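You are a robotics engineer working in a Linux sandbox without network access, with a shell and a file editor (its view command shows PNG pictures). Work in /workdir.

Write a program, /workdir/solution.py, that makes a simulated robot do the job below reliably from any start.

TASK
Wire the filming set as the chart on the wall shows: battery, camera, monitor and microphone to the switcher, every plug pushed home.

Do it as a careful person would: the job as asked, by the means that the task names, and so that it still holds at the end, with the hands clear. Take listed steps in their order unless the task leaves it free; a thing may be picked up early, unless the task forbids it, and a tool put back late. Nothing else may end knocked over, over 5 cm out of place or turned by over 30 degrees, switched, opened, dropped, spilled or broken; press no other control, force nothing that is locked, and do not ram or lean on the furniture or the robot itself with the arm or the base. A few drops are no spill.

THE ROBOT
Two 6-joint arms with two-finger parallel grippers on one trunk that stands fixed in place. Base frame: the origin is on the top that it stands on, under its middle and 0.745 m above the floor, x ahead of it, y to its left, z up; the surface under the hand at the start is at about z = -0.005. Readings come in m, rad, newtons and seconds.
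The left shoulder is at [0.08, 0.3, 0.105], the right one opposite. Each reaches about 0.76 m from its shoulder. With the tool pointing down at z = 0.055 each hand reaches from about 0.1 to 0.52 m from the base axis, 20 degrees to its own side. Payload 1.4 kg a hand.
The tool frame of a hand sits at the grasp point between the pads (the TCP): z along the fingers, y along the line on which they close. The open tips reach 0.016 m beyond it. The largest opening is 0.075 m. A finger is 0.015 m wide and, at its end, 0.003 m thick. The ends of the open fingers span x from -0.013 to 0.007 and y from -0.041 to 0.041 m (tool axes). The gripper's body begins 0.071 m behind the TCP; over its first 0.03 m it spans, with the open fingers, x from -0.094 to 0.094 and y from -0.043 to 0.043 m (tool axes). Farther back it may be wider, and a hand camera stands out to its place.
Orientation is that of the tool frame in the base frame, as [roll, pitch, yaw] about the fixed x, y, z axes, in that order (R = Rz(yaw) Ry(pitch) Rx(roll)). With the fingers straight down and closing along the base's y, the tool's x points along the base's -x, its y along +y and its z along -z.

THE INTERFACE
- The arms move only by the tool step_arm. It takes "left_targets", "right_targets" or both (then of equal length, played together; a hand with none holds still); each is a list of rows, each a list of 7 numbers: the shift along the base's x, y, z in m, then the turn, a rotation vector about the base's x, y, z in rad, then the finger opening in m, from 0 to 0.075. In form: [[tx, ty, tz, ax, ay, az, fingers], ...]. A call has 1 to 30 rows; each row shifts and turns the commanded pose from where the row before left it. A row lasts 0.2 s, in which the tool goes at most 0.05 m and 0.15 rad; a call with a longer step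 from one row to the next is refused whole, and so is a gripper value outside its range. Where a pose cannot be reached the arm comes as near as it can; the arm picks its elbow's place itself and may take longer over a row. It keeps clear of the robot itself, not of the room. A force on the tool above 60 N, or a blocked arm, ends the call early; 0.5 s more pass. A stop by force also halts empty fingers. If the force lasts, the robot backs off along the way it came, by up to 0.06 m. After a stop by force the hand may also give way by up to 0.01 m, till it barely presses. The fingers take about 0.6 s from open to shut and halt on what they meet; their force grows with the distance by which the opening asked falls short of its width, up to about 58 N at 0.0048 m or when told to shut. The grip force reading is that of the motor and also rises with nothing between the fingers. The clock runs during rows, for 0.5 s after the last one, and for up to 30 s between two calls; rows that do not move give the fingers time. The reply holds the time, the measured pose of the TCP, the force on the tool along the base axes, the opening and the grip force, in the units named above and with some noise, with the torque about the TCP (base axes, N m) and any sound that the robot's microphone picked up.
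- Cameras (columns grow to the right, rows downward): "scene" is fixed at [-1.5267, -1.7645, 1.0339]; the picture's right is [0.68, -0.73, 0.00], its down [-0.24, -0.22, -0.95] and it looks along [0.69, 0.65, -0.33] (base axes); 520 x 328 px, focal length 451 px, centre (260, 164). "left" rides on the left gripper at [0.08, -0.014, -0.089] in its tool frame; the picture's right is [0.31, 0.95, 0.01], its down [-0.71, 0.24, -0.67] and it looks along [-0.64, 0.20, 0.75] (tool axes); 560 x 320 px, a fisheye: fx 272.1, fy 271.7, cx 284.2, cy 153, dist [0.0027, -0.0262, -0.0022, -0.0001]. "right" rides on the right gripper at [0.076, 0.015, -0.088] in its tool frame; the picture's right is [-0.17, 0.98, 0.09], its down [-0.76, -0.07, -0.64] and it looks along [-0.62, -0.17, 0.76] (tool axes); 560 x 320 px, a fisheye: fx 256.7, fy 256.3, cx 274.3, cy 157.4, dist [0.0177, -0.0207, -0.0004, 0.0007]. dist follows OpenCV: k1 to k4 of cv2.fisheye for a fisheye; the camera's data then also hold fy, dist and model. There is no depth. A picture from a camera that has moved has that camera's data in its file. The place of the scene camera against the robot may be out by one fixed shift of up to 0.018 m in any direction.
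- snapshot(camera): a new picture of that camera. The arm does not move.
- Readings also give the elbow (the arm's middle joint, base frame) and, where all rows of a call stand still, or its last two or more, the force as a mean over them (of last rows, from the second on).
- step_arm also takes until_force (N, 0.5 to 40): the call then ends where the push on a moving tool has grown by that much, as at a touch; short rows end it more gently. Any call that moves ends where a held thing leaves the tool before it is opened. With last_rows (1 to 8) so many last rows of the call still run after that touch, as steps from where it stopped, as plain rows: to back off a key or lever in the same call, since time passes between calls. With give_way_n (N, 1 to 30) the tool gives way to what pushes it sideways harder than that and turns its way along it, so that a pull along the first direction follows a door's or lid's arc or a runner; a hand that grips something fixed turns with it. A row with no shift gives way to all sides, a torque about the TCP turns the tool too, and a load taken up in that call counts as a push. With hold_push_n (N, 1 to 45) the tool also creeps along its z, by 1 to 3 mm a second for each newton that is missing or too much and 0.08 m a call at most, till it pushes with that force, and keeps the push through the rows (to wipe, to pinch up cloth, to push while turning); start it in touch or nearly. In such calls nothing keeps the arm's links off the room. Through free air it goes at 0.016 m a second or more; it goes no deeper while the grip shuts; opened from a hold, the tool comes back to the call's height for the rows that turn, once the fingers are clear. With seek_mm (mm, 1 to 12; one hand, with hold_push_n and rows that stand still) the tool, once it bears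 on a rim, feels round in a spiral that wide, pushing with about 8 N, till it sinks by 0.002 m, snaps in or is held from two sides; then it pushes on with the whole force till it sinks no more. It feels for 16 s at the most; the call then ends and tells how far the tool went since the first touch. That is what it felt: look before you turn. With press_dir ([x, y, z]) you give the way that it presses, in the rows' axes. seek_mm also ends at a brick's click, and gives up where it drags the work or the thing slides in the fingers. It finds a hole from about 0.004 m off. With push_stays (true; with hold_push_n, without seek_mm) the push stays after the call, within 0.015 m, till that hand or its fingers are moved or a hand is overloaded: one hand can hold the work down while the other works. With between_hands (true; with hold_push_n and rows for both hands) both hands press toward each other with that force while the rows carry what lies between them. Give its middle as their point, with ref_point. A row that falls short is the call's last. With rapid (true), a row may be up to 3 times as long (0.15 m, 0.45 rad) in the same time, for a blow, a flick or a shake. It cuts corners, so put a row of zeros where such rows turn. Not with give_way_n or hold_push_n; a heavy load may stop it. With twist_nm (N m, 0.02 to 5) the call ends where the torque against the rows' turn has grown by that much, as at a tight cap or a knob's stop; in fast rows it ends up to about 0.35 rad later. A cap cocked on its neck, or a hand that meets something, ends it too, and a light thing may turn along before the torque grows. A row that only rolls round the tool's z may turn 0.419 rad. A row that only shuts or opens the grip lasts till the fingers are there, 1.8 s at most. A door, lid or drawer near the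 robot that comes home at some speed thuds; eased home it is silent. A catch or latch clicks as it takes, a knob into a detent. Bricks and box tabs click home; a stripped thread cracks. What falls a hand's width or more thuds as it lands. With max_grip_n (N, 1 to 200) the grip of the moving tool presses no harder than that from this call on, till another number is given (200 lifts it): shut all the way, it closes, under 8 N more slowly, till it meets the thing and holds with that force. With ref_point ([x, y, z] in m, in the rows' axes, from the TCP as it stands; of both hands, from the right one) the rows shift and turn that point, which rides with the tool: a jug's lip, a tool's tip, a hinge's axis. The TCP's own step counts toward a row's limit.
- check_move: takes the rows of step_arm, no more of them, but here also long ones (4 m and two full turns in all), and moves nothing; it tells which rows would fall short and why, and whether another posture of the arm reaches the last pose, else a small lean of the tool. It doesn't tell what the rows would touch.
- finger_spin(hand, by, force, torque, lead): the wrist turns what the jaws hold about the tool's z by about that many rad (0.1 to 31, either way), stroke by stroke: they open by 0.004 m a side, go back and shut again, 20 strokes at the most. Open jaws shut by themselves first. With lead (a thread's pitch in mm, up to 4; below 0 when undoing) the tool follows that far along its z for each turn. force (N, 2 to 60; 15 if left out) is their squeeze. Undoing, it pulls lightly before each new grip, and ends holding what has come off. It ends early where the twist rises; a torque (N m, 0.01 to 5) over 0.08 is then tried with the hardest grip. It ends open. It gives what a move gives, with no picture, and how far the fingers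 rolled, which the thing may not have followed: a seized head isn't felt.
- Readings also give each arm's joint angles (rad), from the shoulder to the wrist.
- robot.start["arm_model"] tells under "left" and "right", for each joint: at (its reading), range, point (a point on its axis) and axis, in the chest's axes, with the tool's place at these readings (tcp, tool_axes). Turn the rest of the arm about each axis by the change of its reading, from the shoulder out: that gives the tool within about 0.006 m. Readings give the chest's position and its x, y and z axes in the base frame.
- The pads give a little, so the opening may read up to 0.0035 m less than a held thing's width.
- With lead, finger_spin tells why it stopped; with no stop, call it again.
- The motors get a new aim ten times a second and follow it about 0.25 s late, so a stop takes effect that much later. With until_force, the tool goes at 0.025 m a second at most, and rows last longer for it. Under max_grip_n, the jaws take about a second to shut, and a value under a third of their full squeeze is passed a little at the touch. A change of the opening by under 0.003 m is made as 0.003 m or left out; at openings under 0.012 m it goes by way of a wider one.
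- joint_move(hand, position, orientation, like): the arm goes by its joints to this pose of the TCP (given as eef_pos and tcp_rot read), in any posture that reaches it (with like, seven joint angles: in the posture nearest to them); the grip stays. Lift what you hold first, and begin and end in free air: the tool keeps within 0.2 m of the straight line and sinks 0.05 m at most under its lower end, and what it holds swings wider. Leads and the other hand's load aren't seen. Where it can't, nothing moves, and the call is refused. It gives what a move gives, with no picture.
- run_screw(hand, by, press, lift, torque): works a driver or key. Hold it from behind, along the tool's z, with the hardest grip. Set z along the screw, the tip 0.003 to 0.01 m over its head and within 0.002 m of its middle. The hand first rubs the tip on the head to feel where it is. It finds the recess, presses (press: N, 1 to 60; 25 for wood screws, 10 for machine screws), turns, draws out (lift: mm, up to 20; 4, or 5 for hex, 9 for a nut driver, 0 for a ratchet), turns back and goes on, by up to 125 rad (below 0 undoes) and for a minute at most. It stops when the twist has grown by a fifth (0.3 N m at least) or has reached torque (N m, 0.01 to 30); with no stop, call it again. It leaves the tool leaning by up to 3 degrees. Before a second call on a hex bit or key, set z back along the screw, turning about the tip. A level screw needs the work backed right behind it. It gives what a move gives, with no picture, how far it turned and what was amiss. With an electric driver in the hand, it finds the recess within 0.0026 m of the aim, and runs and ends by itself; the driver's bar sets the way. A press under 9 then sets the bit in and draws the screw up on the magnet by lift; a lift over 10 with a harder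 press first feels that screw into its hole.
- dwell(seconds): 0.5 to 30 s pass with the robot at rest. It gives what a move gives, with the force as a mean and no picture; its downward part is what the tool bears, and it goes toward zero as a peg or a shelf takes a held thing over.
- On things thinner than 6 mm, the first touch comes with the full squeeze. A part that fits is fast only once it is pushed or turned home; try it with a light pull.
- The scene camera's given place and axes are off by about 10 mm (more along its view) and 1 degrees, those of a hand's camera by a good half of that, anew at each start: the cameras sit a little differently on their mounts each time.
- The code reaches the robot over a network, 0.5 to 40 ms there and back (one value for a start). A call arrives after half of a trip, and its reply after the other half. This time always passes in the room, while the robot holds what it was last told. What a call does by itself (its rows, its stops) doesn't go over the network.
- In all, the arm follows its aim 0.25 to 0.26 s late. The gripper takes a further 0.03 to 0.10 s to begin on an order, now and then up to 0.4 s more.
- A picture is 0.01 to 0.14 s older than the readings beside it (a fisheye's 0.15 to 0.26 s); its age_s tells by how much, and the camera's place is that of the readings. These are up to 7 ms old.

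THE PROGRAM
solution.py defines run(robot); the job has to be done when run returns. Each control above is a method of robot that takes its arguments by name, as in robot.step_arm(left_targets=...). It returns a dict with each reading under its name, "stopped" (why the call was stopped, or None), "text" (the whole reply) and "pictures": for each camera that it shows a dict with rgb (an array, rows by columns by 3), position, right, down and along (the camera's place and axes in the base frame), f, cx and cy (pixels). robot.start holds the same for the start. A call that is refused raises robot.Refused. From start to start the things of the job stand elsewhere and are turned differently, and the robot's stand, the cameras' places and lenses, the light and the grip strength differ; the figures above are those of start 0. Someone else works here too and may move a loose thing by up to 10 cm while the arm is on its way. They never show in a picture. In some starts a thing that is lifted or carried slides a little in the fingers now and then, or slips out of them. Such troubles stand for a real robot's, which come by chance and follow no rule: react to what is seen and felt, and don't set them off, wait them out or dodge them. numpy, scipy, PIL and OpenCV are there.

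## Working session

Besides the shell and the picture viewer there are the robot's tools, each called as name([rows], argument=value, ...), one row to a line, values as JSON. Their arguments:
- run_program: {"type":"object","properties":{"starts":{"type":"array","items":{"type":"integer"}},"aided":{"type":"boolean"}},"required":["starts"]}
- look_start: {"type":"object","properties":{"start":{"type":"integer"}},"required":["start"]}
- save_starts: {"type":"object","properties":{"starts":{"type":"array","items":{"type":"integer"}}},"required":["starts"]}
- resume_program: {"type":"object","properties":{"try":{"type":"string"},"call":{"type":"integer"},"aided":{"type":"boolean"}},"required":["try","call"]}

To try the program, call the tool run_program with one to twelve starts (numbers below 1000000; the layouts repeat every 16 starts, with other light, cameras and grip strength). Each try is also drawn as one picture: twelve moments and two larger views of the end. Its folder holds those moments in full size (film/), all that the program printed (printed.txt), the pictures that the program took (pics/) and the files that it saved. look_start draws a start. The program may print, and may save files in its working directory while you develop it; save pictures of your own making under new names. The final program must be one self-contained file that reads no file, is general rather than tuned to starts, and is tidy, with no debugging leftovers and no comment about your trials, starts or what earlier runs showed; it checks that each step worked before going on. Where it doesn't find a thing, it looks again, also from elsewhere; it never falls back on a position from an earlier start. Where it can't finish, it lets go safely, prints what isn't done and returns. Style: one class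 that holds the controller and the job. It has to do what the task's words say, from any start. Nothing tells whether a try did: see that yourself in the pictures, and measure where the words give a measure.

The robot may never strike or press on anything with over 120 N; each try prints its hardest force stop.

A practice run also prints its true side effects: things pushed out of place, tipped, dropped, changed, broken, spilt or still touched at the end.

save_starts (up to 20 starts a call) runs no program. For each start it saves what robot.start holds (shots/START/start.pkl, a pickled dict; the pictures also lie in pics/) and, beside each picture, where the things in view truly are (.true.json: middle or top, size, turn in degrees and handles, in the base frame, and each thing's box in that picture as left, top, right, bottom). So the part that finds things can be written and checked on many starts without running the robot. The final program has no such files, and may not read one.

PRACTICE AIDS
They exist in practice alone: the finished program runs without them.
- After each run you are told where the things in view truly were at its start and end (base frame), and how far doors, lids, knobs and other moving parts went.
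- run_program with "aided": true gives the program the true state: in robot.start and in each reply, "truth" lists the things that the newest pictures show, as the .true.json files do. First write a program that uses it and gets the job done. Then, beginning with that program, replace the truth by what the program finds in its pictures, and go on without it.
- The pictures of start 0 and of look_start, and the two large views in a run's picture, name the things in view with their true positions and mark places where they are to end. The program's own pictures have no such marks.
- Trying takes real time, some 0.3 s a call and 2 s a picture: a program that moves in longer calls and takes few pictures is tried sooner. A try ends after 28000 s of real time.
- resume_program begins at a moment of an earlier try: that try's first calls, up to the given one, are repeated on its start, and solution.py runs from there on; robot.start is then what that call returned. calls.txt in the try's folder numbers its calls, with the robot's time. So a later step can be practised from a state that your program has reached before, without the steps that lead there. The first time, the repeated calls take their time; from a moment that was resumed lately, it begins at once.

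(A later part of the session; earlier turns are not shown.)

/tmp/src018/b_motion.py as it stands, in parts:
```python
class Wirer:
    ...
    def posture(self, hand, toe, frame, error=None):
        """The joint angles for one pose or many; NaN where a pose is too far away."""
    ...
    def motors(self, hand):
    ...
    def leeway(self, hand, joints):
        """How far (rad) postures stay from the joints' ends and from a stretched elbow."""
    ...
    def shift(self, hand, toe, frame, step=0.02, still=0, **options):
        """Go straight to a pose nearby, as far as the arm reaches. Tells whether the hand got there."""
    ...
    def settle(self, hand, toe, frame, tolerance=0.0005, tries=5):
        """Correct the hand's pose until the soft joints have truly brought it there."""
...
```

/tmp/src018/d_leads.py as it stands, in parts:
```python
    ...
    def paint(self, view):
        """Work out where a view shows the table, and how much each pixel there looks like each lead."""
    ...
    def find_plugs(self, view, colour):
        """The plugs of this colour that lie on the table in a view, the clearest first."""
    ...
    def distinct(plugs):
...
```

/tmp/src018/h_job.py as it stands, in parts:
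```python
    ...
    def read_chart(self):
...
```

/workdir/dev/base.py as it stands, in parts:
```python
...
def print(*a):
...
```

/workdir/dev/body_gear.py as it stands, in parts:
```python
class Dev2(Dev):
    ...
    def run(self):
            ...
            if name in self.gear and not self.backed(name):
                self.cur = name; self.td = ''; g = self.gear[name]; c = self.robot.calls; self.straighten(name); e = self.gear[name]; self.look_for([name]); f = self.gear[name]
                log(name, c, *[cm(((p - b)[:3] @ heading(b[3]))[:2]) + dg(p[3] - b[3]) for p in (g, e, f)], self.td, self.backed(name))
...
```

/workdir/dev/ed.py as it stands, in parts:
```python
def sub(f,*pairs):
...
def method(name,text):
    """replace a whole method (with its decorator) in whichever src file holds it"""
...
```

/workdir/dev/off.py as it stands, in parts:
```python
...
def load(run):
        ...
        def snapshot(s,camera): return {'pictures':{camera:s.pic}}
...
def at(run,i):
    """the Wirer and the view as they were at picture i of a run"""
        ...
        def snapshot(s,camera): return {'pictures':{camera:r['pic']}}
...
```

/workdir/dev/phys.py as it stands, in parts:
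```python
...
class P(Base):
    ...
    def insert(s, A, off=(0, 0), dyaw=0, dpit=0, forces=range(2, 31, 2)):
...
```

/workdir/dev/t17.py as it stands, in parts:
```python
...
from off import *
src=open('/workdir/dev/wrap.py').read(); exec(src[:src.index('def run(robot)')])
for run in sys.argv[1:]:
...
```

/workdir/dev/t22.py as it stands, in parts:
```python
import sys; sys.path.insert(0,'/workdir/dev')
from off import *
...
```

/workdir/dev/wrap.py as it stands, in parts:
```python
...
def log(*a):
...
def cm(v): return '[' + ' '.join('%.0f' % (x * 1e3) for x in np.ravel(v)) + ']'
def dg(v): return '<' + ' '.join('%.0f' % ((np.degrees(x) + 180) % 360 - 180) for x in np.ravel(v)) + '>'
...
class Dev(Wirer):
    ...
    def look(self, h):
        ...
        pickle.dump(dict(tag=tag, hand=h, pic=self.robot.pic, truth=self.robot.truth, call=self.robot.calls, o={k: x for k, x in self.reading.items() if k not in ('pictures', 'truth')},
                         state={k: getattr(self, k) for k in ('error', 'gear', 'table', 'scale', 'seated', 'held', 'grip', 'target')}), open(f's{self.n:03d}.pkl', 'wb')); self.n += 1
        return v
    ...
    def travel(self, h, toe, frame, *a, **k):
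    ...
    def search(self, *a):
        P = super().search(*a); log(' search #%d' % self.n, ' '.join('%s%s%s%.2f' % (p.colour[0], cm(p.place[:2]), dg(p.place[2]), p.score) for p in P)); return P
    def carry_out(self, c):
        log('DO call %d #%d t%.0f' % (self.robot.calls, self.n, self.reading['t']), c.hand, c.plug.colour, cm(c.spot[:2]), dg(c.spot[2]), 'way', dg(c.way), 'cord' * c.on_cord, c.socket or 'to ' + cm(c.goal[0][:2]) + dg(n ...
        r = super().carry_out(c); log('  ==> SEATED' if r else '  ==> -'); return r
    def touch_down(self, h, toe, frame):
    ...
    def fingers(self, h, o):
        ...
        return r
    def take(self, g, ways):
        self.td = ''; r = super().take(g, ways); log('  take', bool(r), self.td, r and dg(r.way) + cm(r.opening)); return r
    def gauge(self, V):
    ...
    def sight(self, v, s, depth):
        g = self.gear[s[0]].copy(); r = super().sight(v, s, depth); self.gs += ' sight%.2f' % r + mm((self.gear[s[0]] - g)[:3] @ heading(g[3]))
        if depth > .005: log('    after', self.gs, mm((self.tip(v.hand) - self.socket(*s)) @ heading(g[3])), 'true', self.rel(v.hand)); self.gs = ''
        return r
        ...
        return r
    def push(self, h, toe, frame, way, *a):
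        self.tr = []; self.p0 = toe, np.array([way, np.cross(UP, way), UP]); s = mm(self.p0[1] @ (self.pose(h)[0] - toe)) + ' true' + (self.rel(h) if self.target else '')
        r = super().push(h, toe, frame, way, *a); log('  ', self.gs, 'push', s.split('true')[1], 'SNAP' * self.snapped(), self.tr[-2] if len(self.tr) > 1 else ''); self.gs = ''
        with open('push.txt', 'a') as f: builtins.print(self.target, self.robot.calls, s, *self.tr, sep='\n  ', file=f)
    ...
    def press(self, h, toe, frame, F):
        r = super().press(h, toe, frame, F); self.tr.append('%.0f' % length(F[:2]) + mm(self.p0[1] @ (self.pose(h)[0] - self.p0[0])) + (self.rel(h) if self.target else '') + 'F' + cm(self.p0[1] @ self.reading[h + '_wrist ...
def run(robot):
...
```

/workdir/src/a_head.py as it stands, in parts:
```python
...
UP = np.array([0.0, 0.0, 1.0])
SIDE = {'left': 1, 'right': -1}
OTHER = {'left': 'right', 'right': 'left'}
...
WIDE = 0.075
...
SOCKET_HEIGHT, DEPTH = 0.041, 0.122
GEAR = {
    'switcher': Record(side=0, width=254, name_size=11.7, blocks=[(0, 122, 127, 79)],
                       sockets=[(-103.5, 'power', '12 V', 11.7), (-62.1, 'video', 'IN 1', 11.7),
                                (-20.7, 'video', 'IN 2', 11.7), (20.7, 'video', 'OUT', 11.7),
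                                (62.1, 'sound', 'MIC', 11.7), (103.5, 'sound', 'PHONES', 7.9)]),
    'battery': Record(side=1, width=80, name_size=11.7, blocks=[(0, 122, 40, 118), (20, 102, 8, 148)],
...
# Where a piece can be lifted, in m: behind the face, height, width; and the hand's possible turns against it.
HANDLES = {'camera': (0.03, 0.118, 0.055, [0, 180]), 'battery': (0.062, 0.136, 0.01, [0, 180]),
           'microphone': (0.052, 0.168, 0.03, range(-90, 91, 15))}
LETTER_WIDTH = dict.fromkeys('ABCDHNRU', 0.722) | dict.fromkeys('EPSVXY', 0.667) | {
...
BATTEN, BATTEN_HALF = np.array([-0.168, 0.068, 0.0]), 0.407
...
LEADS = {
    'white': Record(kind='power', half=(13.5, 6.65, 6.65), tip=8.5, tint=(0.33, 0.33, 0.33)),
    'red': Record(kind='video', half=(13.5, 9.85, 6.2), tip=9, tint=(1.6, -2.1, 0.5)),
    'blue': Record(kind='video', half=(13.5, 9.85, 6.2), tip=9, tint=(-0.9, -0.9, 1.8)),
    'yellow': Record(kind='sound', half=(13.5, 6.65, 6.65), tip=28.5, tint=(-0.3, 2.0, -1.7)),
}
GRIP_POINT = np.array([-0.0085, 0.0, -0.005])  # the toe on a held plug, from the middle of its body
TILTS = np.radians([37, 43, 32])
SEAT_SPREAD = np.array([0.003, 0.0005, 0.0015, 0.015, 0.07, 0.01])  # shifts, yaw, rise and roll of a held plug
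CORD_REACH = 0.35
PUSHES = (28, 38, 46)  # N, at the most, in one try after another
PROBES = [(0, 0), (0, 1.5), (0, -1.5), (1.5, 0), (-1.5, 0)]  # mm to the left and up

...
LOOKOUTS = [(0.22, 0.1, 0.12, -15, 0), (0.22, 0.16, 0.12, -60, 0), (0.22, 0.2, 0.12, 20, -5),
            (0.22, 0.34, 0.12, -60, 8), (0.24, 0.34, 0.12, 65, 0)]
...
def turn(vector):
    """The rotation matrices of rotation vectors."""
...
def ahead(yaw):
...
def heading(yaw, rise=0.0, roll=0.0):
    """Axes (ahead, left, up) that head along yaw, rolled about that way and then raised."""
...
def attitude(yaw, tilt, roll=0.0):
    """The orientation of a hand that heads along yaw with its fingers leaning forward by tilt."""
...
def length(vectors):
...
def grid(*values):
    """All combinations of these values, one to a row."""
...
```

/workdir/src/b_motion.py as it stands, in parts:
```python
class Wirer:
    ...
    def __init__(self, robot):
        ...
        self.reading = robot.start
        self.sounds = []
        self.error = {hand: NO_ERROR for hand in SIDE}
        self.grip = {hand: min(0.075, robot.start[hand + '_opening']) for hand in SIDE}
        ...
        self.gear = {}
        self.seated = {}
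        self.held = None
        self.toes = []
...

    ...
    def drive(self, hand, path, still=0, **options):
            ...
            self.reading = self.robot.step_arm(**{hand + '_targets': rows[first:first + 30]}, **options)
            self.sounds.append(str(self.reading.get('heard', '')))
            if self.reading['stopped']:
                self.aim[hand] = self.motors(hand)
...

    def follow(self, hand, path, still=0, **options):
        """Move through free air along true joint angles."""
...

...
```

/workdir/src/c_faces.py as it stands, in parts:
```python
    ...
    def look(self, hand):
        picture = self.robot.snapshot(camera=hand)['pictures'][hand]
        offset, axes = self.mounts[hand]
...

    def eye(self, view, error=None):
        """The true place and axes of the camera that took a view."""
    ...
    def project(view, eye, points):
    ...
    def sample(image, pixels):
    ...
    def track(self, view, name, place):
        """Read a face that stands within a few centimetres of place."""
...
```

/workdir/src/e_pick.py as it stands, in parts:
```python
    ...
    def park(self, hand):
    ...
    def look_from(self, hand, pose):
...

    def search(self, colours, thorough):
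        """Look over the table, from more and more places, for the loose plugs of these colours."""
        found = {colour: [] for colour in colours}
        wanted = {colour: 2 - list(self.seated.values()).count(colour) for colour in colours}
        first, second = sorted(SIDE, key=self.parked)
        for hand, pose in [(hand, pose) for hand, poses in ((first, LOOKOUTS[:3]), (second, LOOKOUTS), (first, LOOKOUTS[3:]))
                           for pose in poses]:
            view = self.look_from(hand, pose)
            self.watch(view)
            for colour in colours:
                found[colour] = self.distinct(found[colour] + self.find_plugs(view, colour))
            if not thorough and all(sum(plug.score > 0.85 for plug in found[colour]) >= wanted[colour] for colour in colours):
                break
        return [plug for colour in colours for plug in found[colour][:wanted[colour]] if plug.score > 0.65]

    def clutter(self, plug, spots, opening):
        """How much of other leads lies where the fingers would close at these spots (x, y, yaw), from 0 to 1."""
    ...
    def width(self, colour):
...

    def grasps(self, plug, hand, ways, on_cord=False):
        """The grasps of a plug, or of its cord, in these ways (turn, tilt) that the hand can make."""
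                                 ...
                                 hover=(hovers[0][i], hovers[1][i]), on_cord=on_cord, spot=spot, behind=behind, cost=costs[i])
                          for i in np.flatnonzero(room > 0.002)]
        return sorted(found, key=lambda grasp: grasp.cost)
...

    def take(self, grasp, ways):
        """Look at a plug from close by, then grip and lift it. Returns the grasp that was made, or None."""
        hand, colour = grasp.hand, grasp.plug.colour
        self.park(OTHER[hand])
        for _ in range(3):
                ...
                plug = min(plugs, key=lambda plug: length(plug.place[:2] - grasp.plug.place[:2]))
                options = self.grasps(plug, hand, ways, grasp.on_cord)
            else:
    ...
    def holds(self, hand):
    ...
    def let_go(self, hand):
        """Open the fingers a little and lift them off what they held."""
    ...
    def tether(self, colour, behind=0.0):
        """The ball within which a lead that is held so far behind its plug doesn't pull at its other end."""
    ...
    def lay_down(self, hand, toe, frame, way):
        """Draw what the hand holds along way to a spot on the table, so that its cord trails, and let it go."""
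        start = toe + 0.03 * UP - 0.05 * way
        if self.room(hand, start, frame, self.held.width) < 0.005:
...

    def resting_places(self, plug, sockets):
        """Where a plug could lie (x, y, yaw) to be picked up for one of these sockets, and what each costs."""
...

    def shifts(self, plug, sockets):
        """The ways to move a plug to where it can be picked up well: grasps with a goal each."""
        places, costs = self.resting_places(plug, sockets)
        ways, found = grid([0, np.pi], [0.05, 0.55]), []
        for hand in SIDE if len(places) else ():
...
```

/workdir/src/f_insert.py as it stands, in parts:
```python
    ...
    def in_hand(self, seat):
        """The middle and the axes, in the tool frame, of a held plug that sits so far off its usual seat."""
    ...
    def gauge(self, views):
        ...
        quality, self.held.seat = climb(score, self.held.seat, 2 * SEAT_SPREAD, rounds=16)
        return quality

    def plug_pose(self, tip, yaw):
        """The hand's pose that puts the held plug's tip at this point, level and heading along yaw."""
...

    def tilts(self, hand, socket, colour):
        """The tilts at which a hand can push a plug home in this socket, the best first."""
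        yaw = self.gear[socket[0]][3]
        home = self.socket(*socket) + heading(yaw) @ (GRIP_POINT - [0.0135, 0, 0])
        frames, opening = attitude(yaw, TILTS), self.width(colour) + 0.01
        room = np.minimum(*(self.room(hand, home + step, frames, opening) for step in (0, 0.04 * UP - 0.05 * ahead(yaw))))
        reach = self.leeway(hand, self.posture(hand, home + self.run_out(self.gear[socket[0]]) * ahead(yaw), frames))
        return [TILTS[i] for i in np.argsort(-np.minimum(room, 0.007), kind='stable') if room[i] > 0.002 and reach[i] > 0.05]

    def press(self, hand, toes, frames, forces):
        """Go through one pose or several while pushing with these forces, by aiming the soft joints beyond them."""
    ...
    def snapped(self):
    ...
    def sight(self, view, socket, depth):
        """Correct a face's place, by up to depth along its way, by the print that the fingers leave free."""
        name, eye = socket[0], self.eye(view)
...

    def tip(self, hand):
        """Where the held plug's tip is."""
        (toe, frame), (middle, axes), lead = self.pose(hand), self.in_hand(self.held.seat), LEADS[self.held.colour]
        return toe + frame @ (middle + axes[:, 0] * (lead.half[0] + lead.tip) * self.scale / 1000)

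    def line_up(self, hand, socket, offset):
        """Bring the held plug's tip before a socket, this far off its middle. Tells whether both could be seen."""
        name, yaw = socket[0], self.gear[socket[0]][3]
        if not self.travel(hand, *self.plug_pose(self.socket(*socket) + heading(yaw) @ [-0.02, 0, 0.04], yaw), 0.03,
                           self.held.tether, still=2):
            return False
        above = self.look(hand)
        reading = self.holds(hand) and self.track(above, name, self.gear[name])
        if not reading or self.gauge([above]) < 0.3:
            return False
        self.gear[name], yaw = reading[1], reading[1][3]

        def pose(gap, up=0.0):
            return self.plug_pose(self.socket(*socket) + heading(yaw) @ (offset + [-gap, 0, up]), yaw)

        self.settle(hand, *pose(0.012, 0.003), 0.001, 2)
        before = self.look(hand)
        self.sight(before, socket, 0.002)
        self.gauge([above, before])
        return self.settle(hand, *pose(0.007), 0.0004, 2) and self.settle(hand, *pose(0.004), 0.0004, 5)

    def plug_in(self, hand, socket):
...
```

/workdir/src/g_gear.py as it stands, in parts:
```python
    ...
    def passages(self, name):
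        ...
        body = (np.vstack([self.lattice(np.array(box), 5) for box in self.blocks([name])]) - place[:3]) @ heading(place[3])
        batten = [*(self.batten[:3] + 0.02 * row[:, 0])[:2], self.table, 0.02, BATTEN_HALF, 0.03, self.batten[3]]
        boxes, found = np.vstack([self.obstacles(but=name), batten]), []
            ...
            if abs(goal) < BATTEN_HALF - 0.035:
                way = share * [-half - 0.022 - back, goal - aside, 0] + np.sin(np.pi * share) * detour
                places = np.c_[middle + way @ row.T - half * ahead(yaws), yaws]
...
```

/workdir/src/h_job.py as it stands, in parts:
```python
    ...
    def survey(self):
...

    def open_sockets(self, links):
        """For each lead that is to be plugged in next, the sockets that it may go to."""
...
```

```bash
cd /workdir; python - <<'EOF'
import sys; sys.path.insert(0,'/workdir/dev')
from ed import *
sub('a',"(0.03, 0.118, 0.055,","(0.03, 0.118, 0.058,","(0.062, 0.136, 0.01,","(0.062, 0.136, 0.011,","(0.052, 0.168, 0.03,","(0.052, 0.168, 0.035,",
"TILTS = np.radians([37, 43, 32])","TILTS = np.radians([37, 43, 32, 48])\nSTANDOFF = 0.038  # how far short of home a plug is first brought",
"PUSHES = (28, 38, 46)  # N, at the most, in one try after another","""STEADY_PUSH = 20  # N; the arm bears more than this only briefly
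PUSHES = (40, 48)  # N, at the most, in one try after another
WIGGLE = 0.035 * np.array([[0, 0, 0], [0, 1, 0], [0, -1, 0], [0, 0, 1], [0, 0, -1], [0, 0, 0], [0, 0, 0]])""",
"PROBES = [(0, 0), (0, 1.5),","PROBES = [(0, 0), (0, 1.5),",
"        self.sounds = []\n","        self.snaps = self.pops = 0\n",
"        self.seated = {}\n","        self.batten = None\n        self.seated = {}\n        self.stuck = set()\n")
sub('b',"""            self.sounds.append(str(self.reading.get('heard', '')))
""","""            self.listen(self.reading)
""","""    def follow(self""",'''    def listen(self, reply):
        """Count the sounds of plugs that snap home and that pop out."""
        self.snaps += str(reply.get('heard')).count('snap')
        self.pops += str(reply.get('heard')).count('pop')
        return reply

    def follow(self''')
sub('c',"picture = self.robot.snapshot(camera=hand)['pictures'][hand]","picture = self.listen(self.robot.snapshot(camera=hand))['pictures'][hand]")
method('snapped','')
method('tilts','''
    def tilts(self, hand, socket, colour):
        """The tilts at which a hand can push a plug home in this socket, the best first."""
        place = self.gear[socket[0]]
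        home = self.socket(*socket) + heading(place[3]) @ (GRIP_POINT - [0.0135, 0, 0])
        frames, opening, way = attitude(place[3], TILTS), self.width(colour) + 0.01, ahead(place[3])
        room = np.minimum(self.room(hand, home, frames, opening), self.room(hand, home + 0.04 * UP - STANDOFF * way, frames, opening) + 0.002)
        reach = self.leeway(hand, self.posture(hand, home + min(0.08, self.run_out(place)) * way, frames))
        return [TILTS[i] for i in np.argsort(-np.minimum(room, 0.007), kind='stable') if room[i] > 0.002 and reach[i] > 0.05]
''')
method('push','''
    def push(self, hand, socket, toe, frame, most):
        """Push the held plug in, ever harder while nothing yields, up to a force. Tells whether it snapped home."""
        place, snaps, force = self.gear[socket[0]], self.snaps, 2
        yaw, left = place[3], min(0.1, self.run_out(place)) + self.pin() + 0.03
        self.aim[hand] = self.motors(hand)
        while force <= most and left > 0 and self.holds(hand) and self.snaps == snaps:
            frames, forces = frame, [force]
            if force > STEADY_PUSH:
                frames, forces = turn(WIGGLE @ heading(-yaw)) @ frame, [force] * (len(WIGGLE) - 1) + [STEADY_PUSH]
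            if not self.press(hand, toe + 0.0005 * ahead(yaw), frames, np.outer(forces, ahead(yaw) - 0.12 * UP)):
                break
            gone, aside, _ = (self.pose(hand)[0] - toe) @ heading(yaw)
            aside -= np.clip(aside, -0.003, 0.003)
            swivel = -aside / (DEPTH + 0.02)  # gear that squares itself on the batten turns about its rear
            toe, frame, yaw = toe + heading(yaw) @ [gone, aside, 0], turn(swivel * UP) @ frame, yaw + swivel
            force += (gone < 0.002) * (2 if force < STEADY_PUSH else 4)
            left -= gone
        self.press(hand, *self.pose(hand), 0 * UP)
        self.gear[socket[0]] = np.r_[place[:3], yaw]
        self.gear[socket[0]][:2] += (self.tip(hand) - (self.snaps > snaps) * self.pin() * ahead(yaw) - self.socket(*socket))[:2]
        return self.snaps > snaps
''')
method('plug_pose','''
    def pin(self):
        """The length of the held plug's metal tip."""
        return LEADS[self.held.colour].tip * self.scale / 1000

    def plug_pose(self, socket, offset):
        """The hand's pose that lines the held plug up with a socket, its tip so far in, to the left and up."""
        (middle, axes), way = self.in_hand(self.held.seat), heading(self.gear[socket[0]][3])
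        nose = LEADS[self.held.colour].half[0] * self.scale / 1000 + self.pin()
        return self.socket(*socket) + way @ (np.subtract(offset, [nose, 0, 0]) - middle @ axes), way @ axes.T
''')
method('tip','''
    def tip(self, hand):
        """Where the held plug's tip is."""
        (toe, frame), (middle, axes) = self.pose(hand), self.in_hand(self.held.seat)
        return toe + frame @ (middle + axes[:, 0] * (LEADS[self.held.colour].half[0] * self.scale / 1000 + self.pin()))
''')
method('line_up','''
    def line_up(self, hand, socket, offset):
        """Bring the held plug's tip before a socket, this far off its middle. Tells whether both could be seen."""
        name, opening = socket[0], self.held.width
        if not (self.travel(hand, *self.plug_pose(socket, [self.pin() - STANDOFF, 0, 0.04]), 0.03, self.held.tether, still=2)
                and self.holds(hand)):
            return False
        above = self.look(hand)
        if reading := self.track(above, name, self.gear[name]):
            self.gear[name] = reading[1]
        if self.gauge([above]) < 0.3 or not (reading or self.sight(above, socket, 0.006)):
            return False
        if self.room(hand, *self.plug_pose(socket, [self.pin(), 0, 0]), opening) < -0.003:
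            return False
        self.settle(hand, *self.plug_pose(socket, offset + [-0.01, 0, 0.003]), 0.001, 2)
        before = self.look(hand)
        self.sight(before, socket, 0.002)
        self.gauge([above, before])
        return (self.settle(hand, *self.plug_pose(socket, offset + [-0.007, 0, 0]), 0.0004, 2)
                and self.settle(hand, *self.plug_pose(socket, offset + [-0.004, 0, 0]), 0.0004, 5))
''')
method('plug_in','''
    def draw_back(self, hand, socket):
        """Draw the held plug back from a socket. Tells whether it came free."""
        (toe, frame), way, back = self.pose(hand), ahead(self.gear[socket[0]][3]), self.pin() + 0.012
        self.shift(hand, toe - back * way, frame, 0.008, still=2)
        self.gear[socket[0]][:2] += (self.tip(hand) + 0.007 * way - self.socket(*socket))[:2]
        self.sight(self.look(hand), socket, back - 0.004)
        return (self.socket(*socket) - self.tip(hand)) @ way > 0.005 or not self.holds(hand)

    def plug_in(self, hand, socket):
        """Push the held plug into a socket, trying round the spot where the socket shows. Tells whether it is in."""
        for aside, up in PROBES:
            offset = np.array([0, aside, up]) / 1000
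            if not self.line_up(hand, socket, offset):
                break
            toe, frame = self.plug_pose(socket, offset)
            if not self.push(hand, socket, toe, frame, PUSHES[0]):
                if self.draw_back(hand, socket):
                    continue
                if not self.push(hand, socket, *self.pose(hand), PUSHES[1]):
                    self.stuck.add(socket)
            self.seated[socket] = self.held.colour
            self.let_go(hand)
            return True
        return False

    def press_home(self, socket):
        """Grip a plug in its socket and push it, or find it gone. Tells whether it had been short of home."""
        colour = self.seated.pop(socket)
        for hand in sorted(SIDE, key=lambda hand: -SIDE[hand] * self.socket(*socket)[1]):
            for tilt in self.tilts(hand, socket, colour):
                self.park(OTHER[hand])
                self.held = Record(colour=colour, width=self.width(colour), tilt=tilt, seat=np.zeros(6))
                self.grip[hand] = self.held.width + 0.014
                if self.travel(hand, *self.plug_pose(socket, [self.pin() - 0.02, 0, 0.04]), still=2):
                    self.watch(self.look(hand))
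                    self.settle(hand, *self.plug_pose(socket, [self.pin() - 0.005, 0, 0.018]), 0.001, 3)
                    self.settle(hand, *self.plug_pose(socket, [self.pin() - 0.005, 0, 0]), 0.001, 3)
                    self.fingers(hand, 0)
                    gone = not self.holds(hand)
                    amiss = gone or self.push(hand, socket, *self.pose(hand), PUSHES[socket in self.stuck])
                    self.let_go(hand)
                    self.watch(self.look(hand))
                    self.seated |= {} if gone else {socket: colour}
                    self.stuck -= {socket} if amiss else set()
                    return amiss
        self.seated[socket] = colour
        return False
''')
method('search','''
    def search(self, colours, thorough):
        """Look over the table, from more and more places, for the loose plugs of these colours. Also returns the views."""
        found, views = {colour: [] for colour in colours}, []
        wanted = {colour: 2 - list(self.seated.values()).count(colour) for colour in colours}
        first, second = sorted(SIDE, key=self.parked)
        for hand, pose in [(hand, pose) for hand, poses in ((first, LOOKOUTS[:3]), (second, LOOKOUTS), (first, LOOKOUTS[3:]))
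                           for pose in poses]:
            views.append(self.look_from(hand, pose))
            self.watch(views[-1])
            for colour in colours:
                found[colour] = self.distinct(found[colour] + self.find_plugs(views[-1], colour))
            if not thorough and all(sum(plug.score > 0.85 for plug in found[colour]) >= wanted[colour] for colour in colours):
                break
        return {colour: [plug for plug in found[colour][:wanted[colour]] if plug.score > 0.65] for colour in colours}, views
''')
sub('e',"def grasps(self, plug, hand, ways, on_cord=False):","def grasps(self, plug, hand, ways, on_cord=False, margin=0.005):","room > 0.002)]","room > margin)]",
"options = self.grasps(plug, hand, ways, grasp.on_cord)","options = self.grasps(plug, hand, way + grid([0, -0.15, 0.15, -0.3, 0.3], [0]), grasp.on_cord, 0.001)",
"def take(self, grasp, ways):","def take(self, grasp):","hand, colour = grasp.hand, grasp.plug.colour\n        self.park","hand, colour, way = grasp.hand, grasp.plug.colour, grasp.way\n        self.park",
"start = toe + 0.03 * UP - 0.05 * way","start = toe + 0.03 * UP - 0.06 * way")
method('resting_places','''
    def resting_places(self, plug, socket, side):
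        """Where a plug that points to one side could lie (x, y, yaw) to be picked up for a socket, and what each costs."""
        x, y, twist = grid(np.arange(0.18, 0.43, 0.03), np.arange(-0.45, 0.451, 0.03), [-0.5, 0, 0.5]).T
        points, anchor = np.c_[x, y, np.full(len(x), self.table)], self.anchor(plug.colour)
        if anchor:
            pull = points - anchor[0] + 0.16 * ahead(anchor[1])
            span = length(points - self.tether(plug.colour)[0])
            costs = np.where(span < CORD_REACH - 0.02, 12 * np.abs(span - 0.3), np.inf)
        else:
            pull = points - np.r_[plug.cord[:15][-1, :2], self.table]
            costs = 15 * np.maximum(0.2 - length(pull), 0) + 2 * length(points[:, :2] - plug.place[:2])
        places = np.c_[x, y, np.arctan2(pull[:, 1], pull[:, 0]) + twist]
        good = (np.isfinite(costs) & (side * np.sin(places[:, 2] - twist) > 0.25)
                & (np.abs((points - self.batten[:3]) @ ahead(self.batten[3] + np.pi / 2)) < BATTEN_HALF - 0.02))
        places, points, twist, costs, room = places[good], points[good], twist[good], costs[good], np.zeros(good.sum())
        if not good.any():
            return places, costs
        for hand in SIDE:
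            for tilt in self.tilts(hand, socket, plug.colour)[:1]:
                room = np.maximum(room, np.min([self.room(hand, points, attitude(places[:, 2] + stray, tilt), 0.04)
                                                for stray in (-0.35, 0.35, -twist)], 0))
        costs += np.where(room > 0.01, 0.03 / np.maximum(room, 0.01), np.inf) + np.abs(twist) + 3 * self.clutter(plug, places, 0.06)
        costs += 1 - self.sample(plug.view.bare, self.project(plug.view, self.eye(plug.view), points))
        return places[np.isfinite(costs)], costs[np.isfinite(costs)]
''')
sub('e',"def shifts(self, plug, sockets):","def shifts(self, plug, socket, side):","self.resting_places(plug, sockets)\n","self.resting_places(plug, socket, side)\n")
method('straighten','''
    def litter(self, views, place):
        """How much of the leads lies where a piece of gear would stand, from 0 to 1."""
        floor = grid(np.arange(-0.002, 0.06, 0.004), np.arange(-0.044, 0.045, 0.004), [0.005 - SOCKET_HEIGHT])
        points, seen, covered = place[:3] + self.scale * floor @ heading(-place[3]), 0.5, 0
        for view in views:
            pixels = self.project(view, self.eye(view), points)
            covered, seen = covered + self.sample(sum(self.paint(view).values()), pixels), seen + self.sample(view.bare, pixels)
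        return np.sort(np.ravel(covered / seen))[-6:].mean()

    def stands(self, name, views):
        """The best way to stand a piece of gear square before the batten, as a list of one or none."""
        found = []
        for rank, places in enumerate(self.passages(name)[:40]):
            cost, hand, toes, frames = self.holds_on(name, places)
            if np.isfinite(cost) and self.litter(views, places[-1]) < 0.4:
                found.append(Record(name=name, hand=hand, toes=toes, frames=frames, place=places[-1], cost=cost + 0.01 * rank))
        return sorted(found, key=lambda stand: stand.cost)[:1]

    def straighten(self, stand):
        """Lift a piece of gear by its top and set it down at its new stand."""
        hand, toes, frames = stand.hand, stand.toes, stand.frames
        self.park(OTHER[hand])
        self.grip[hand] = WIDE
        if not self.travel(hand, toes[0] - 0.06 * frames[0, :, 2] + 0.02 * UP, frames[0]):
            return
        if self.settle(hand, toes[0], frames[0], 0.002, 3) and abs(self.fingers(hand, 0) - HANDLES[stand.name][2]) < 0.008:
            for weight in range(4, 19, 2):
                if not self.press(hand, toes[0] + 0.006 * UP, frames[0], weight * UP) or self.pose(hand)[0][2] > toes[0, 2] + 0.005:
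                    break
            if self.press(hand, toes + 0.016 * UP, frames, weight * UP):
                self.press(hand, toes[-1] + np.outer([0.008, 0.002, 0, 0], UP), frames[-1], np.outer([1, 1, 0.5, 0], weight * UP))
                self.gear[stand.name] = stand.place
        self.press(hand, *self.pose(hand), 0 * UP)
        self.fingers(hand, WIDE)
        toe, frame = self.pose(hand)
        self.shift(hand, toe - 0.06 * frame[:, 2] + 0.02 * UP, frame, step=0.012, still=2)
''')
sub('g',"[-half - 0.022 - back,","[-half - 0.012 - back,","batten = [*(self.batten[:3] + 0.02 * row[:, 0])[:2]","batten = [*(self.batten[:3] + 0.03 * row[:, 0])[:2]")
s=open('src/h_job.py').read(); s=s[:s.index('    def open_sockets')]+'''    def open_links(self, links):
        """For each lead that isn't wired yet, the links that it may make."""
        found = {}
        for colour, lead in LEADS.items():
            for link in links:
                ends = {self.seated.get(socket) for socket in link}
                if (ends == {colour, None} or ends == {None} and colour not in self.seated.values()
                        and GEAR[link[0][0]].sockets[0][1] == lead.kind):
                    found.setdefault(colour, []).append(link)
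        return found

    def choices(self, plugs, link):
        """What could be done next with a lead's loose plugs: grasps that lead to a socket, or to a better place."""
        sockets, choices = sorted(link, key=lambda socket: self.socket(*socket)[1]), []
        lefts = [plug.place[1] + 0.15 * np.sin(plug.place[2]) for plug in plugs]
        for plug, left in zip(plugs, lefts):
            # The left end goes to the left socket, so that the stiff cord is never doubled back.
            end = int(left > (np.mean(lefts) if len(plugs) > 1 else self.gear['switcher'][1]))
            end = 1 - end if sockets[end] in self.seated else end
            socket, grasps = sockets[end], []
            for hand in SIDE:
                for tilt in self.tilts(hand, socket, plug.colour)[:1]:
                    grasps += self.grasps(plug, hand, grid([0, -0.15, 0.15], [tilt]))[:1]
            for grasp in grasps:
                grasp.socket, grasp.way = socket, grasp.way * [0, 1]
            for grasp in self.shifts(plug, socket, 2 * end - 1):
                grasp.socket, grasp.cost = None, grasp.cost + 1
                grasps.append(grasp)
            for grasp in grasps:
                grasp.cost += 2 * length(self.socket(*socket)[:2] - plug.place[:2]) + 2 * (not self.backed(socket[0]))
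                if not self.anchor(plug.colour):
                    # Leads near the gear go first, before others are looped over them; and their outer ends first.
                    behind = np.mean([(self.batten[:2] - other.place[:2]) @ ahead(self.batten[3])[:2] for other in plugs])
                    grasp.cost += 15 * behind + 5 * (socket != link[0])
            choices += grasps
        return choices

    def carry_out(self, choice):
        """Pick a plug up and take it to its socket or its new place."""
        hand, grasp = choice.hand, self.take(choice)
        if grasp and not choice.socket:
            self.lay_down(hand, *choice.goal)
        elif grasp and not self.plug_in(hand, choice.socket):
            self.lay_down(hand, grasp.toe, grasp.frame, ahead(grasp.spot[2]))

    def check_seats(self):
        """After a plug was heard to pop out, try the seated ones till it is found; the other end of the last lead first."""
        for socket in sorted(self.seated, key=lambda socket: self.seated[socket] != self.held.colour):
            if self.pops > 0:
                self.pops -= self.press_home(socket)
        self.pops = 0

    def wire(self, links):
        """Do the most promising thing, again and again, till all links are made or nothing helps."""
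        tried, fruitless, most = Counter(), 0, 0
        while (leads := self.open_links(links)) and fruitless < 16:
            begun = {colour: leads[colour] for colour in leads if self.anchor(colour)}
            leads = begun if begun and fruitless < 6 else leads
            plugs, views = self.search(leads, fruitless % 4 == 3)
            crooked = [name for name in HANDLES if name in self.gear and not self.backed(name) and tried[name] < 3
                       and name not in (socket[0] for socket in self.seated)]
            if stand := next((stand for name in crooked for stand in self.stands(name, views)), None):
                tried[stand.name] += 1
                self.straighten(stand)
                continue
            choices = [choice for colour in leads for link in leads[colour] for choice in self.choices(plugs[colour], link)]
            for choice in choices:
                choice.key = choice.hand, choice.plug.colour, choice.socket, choice.on_cord, most
            if choices:
                choice = min(choices, key=lambda choice: choice.cost + 1.5 * tried[choice.key])
                tried[choice.key] += 1
                self.carry_out(choice)
                self.check_seats()
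            fruitless, most = (fruitless + 1) * (len(self.seated) <= most), max(most, len(self.seated))

    def run(self):
        chart = self.read_chart(self.survey())
        links = [((name, GEAR[name].sockets[0][2]), ('switcher', label)) for name, label in chart.items() if name in self.gear]
        self.wire(links)
        for socket in list(self.stuck):
            self.press_home(socket)
        for hand in SIDE:
            self.park(hand)
        for socket in sum(links, ()):
            if socket not in self.seated or socket in self.stuck:
                print('Not plugged in: %s, %s' % socket)
'''
open('src/h_job.py','w').write(s)
sub('dev/wrap.py',"'grip', 'target')","'grip', 'target', 'batten', 'stuck')",
"""P = super().search(*a); log(' search #%d' % self.n, ' '.join('%s%s%s%.2f' % (p.colour[0], cm(p.place[:2]), dg(p.place[2]), p.score) for p in P)); return P""",
"""P = super().search(*a); log(' search #%d' % self.n, ' '.join('%s%s%s%.2f' % (p.colour[0], cm(p.place[:2]), dg(p.place[2]), p.score) for p in sum(P[0].values(), []))); return P
    def straighten(self, s):
        b = self.batten; self.td = ''; self.tr = []; self.p0 = np.zeros(3), np.eye(3); g = self.gear[s.name]; super().straighten(s); log('DO STAND', s.name, *[cm(((p - b)[:3] @ heading(b[3]))[:2]) + dg(p[3] - b[3]) for p in (g, self.gear[s.name])], self.td)
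    def press_home(self, s):
        self.target = s; self.td = self.gs = ''; r = super().press_home(s); self.target = None; log('  PRESS_HOME #%d' % self.n, s, r, self.td); return r""",
"r = super().carry_out(c); log('  ==> SEATED' if r else '  ==> -'); return r","super().carry_out(c); log('  ==> STUCK' if c.socket in self.stuck else '  ==> SEATED' if c.socket in self.seated else '  ==> -')",
"def take(self, g, ways):","def take(self, g):","super().take(g, ways)","super().take(g)",
"' sight%.2f' % r","' sight%d' % r","if depth > .005:","if depth > .01:",
"def push(self, h, toe, frame, way, *a):\n        self.tr = [];","def push(self, h, so, toe, frame, *a):\n        way = ahead(self.gear[so[0]][3]); self.tr = [];","super().push(h, toe, frame, way, *a)","super().push(h, so, toe, frame, *a)","'SNAP' * self.snapped()","'SNAP' * r","length(F[:2])","length(np.atleast_2d(F)[0, :2])")
sub('f',"""        return quality

    def tip""","""        return quality > 0.2

    def tip""","by the print that the fingers leave free.","by the print that the fingers leave free, if it shows.")
EOF
cat > dev/t23.py <<'EOF'
# gauge vs truth: rise of the held plug
import sys; sys.path.insert(0,'/workdir/dev')
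from off import *
np.set_printoptions(precision=1)
for run in sys.argv[1:]:
    for i,f in enumerate(sorted(glob.glob(f'/workdir/runs/{run}/s[0-9]*.pkl'))):
        r=pickle.load(open(f,'rb'))
        if r['tag']!='line_up': continue
        w,v=at(run,i); T=[t for t in r['truth'] if t['name']==w.held.colour+' plug']; toe,R=w.pose(v.hand)
        if not T: continue
        t=min(T,key=lambda t:length(np.array(t['centre'])-toe)); w.held.seat=np.zeros(6); q=w.gauge([v]); m,a=w.in_hand(w.held.seat); a=R@a; yaw=np.arctan2(a[1,0],a[0,0])
        print(run[9:],i,w.held.colour[0],'q%.2f'%q,w.held.seat[:3]*1e3,'%.0f'%np.degrees(w.held.seat[4]),'err',(toe+R@m-t['centre'])@heading(yaw)*1e3,'rise %.0f'%(np.degrees(np.arcsin(a[2,0]))-(t['tilt']-90)))
EOF
OMP_NUM_THREADS=1 python dev/t23.py 019_start{2,0}
```

```text
2 28 r q0.54 [ 0.3  0.1 -0.6] 2 err [ 0.4 -1.8 -3.8] rise -15
2 29 r q0.50 [-0.2  0.1 -0.7] 1 err [-0.7 -1.4 -4.2] rise -16
2 31 r q0.57 [-0.4  0.1 -0.4] 2 err [-0.  -2.1 -3.9] rise -15
2 32 r q0.53 [-0.2  0.1 -0.6] 1 err [ 0.1 -2.6 -4.7] rise -16
2 34 r q0.55 [-0.3  0.2 -0.5] 2 err [ 0.2 -2.  -4. ] rise -15
2 35 r q0.51 [-0.2  0.1 -0.7] 1 err [-0.4 -2.5 -4.2] rise -17
2 37 r q0.52 [-0.3  0.1 -0.5] 2 err [ 0.6 -3.2 -3.8] rise -15
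2 38 r q0.54 [-0.4  0.1 -0.7] 2 err [-0.1 -1.3 -3.9] rise -17
2 40 r q0.54 [ 0.3  0.2 -0.7] 4 err [ 1.2 -3.  -4.4] rise -14
2 41 r q0.51 [-0.5 -0.  -0.5] 1 err [-0.7 -3.3 -4.7] rise -16
2 54 b q0.61 [1.  0.2 1.1] 1 err [ 1.6 -1.7 -3.1] rise -1
2 55 b q0.56 [0.6 0.2 1.1] 0 err [ 0.6 -1.1 -2. ] rise -1
0 31 r q0.60 [0.1 1.  2.2] -0 err [ 0.1 -0.4 -0.5] rise -1
0 40 b q0.63 [2.2 0.2 1.1] 3 err [ 2.6 -0.2 -3. ] rise 2
0 52 b q0.60 [-0.1  1.   1.8] -1 err [ 0.  -0.5 -0.4] rise -2
0 53 b q0.56 [0.2 0.9 1.6] -0 err [-1.5  0.1 -0.4] rise -0
0 56 b q0.61 [-0.4  0.8  2. ] 2 err [ 2.   0.5 -0.5] rise -0
0 57 b q0.59 [-0.7  0.8  1.9] 2 err [-0.2  0.1 -1.4] rise 1
0 72 y q0.61 [ 1.6 -0.3  1.6] -3 err [-4.5 -0.3 -1.5] rise 1
0 73 y q0.59 [ 1.  -0.2  1.8] -3 err [-5.5  0.3 -1.5] rise 1
0 76 y q0.61 [-1.8 -0.3  1.6] 2 err [-7.  -1.8 -2.4] rise -0
0 77 y q0.59 [-1.9 -0.3  1.5] 2 err [-7.2 -2.2 -2.6] rise 0
0 88 w q0.63 [-2.9  0.8  3.4] 1 err [ 0.8  0.5 -1.2] rise -1
0 89 w q0.67 [-3.6  1.   0.5] -11 err [-1.6  1.5 -4.2] rise -13
0 95 w q0.57 [5.3 0.6 0.1] 2 err [-1.5 -0.7 -0.2] rise -0
0 96 w q0.62 [4.9 0.5 0.1] 2 err [-3.4 -0.7  0.3] rise 0Traceback (most recent call last):
  File "<stdin>", line 3, in <module>
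  File "/workdir/dev/ed.py", line 6, in sub
    assert s.count(a)==1,(a,s.count(a)); s=s.replace(a,b)
           ^^^^^^^^^^^^^
AssertionError: ('        self.sounds = []\n', 0)
```

```bash
cd /workdir; ls -t /tmp/bash_jobs.$UID | head -3; for d in $(ls -t /tmp/bash_jobs.$UID | head -3); do ls -la /tmp/bash_jobs.$UID/$d; done
```

```text
20aad743a140
total 20
drwx------ 2 agent agent 4096 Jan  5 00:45 .
drwx------ 3 agent agent 4096 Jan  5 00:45 ..
-rw-r--r-- 1 agent agent    5 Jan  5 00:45 pid
-rw-r--r-- 1 agent agent    0 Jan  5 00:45 stderr
-rw-r--r-- 1 agent agent   13 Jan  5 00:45 stdout
-rw-r--r-- 1 agent agent  312 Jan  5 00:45 waiter
```

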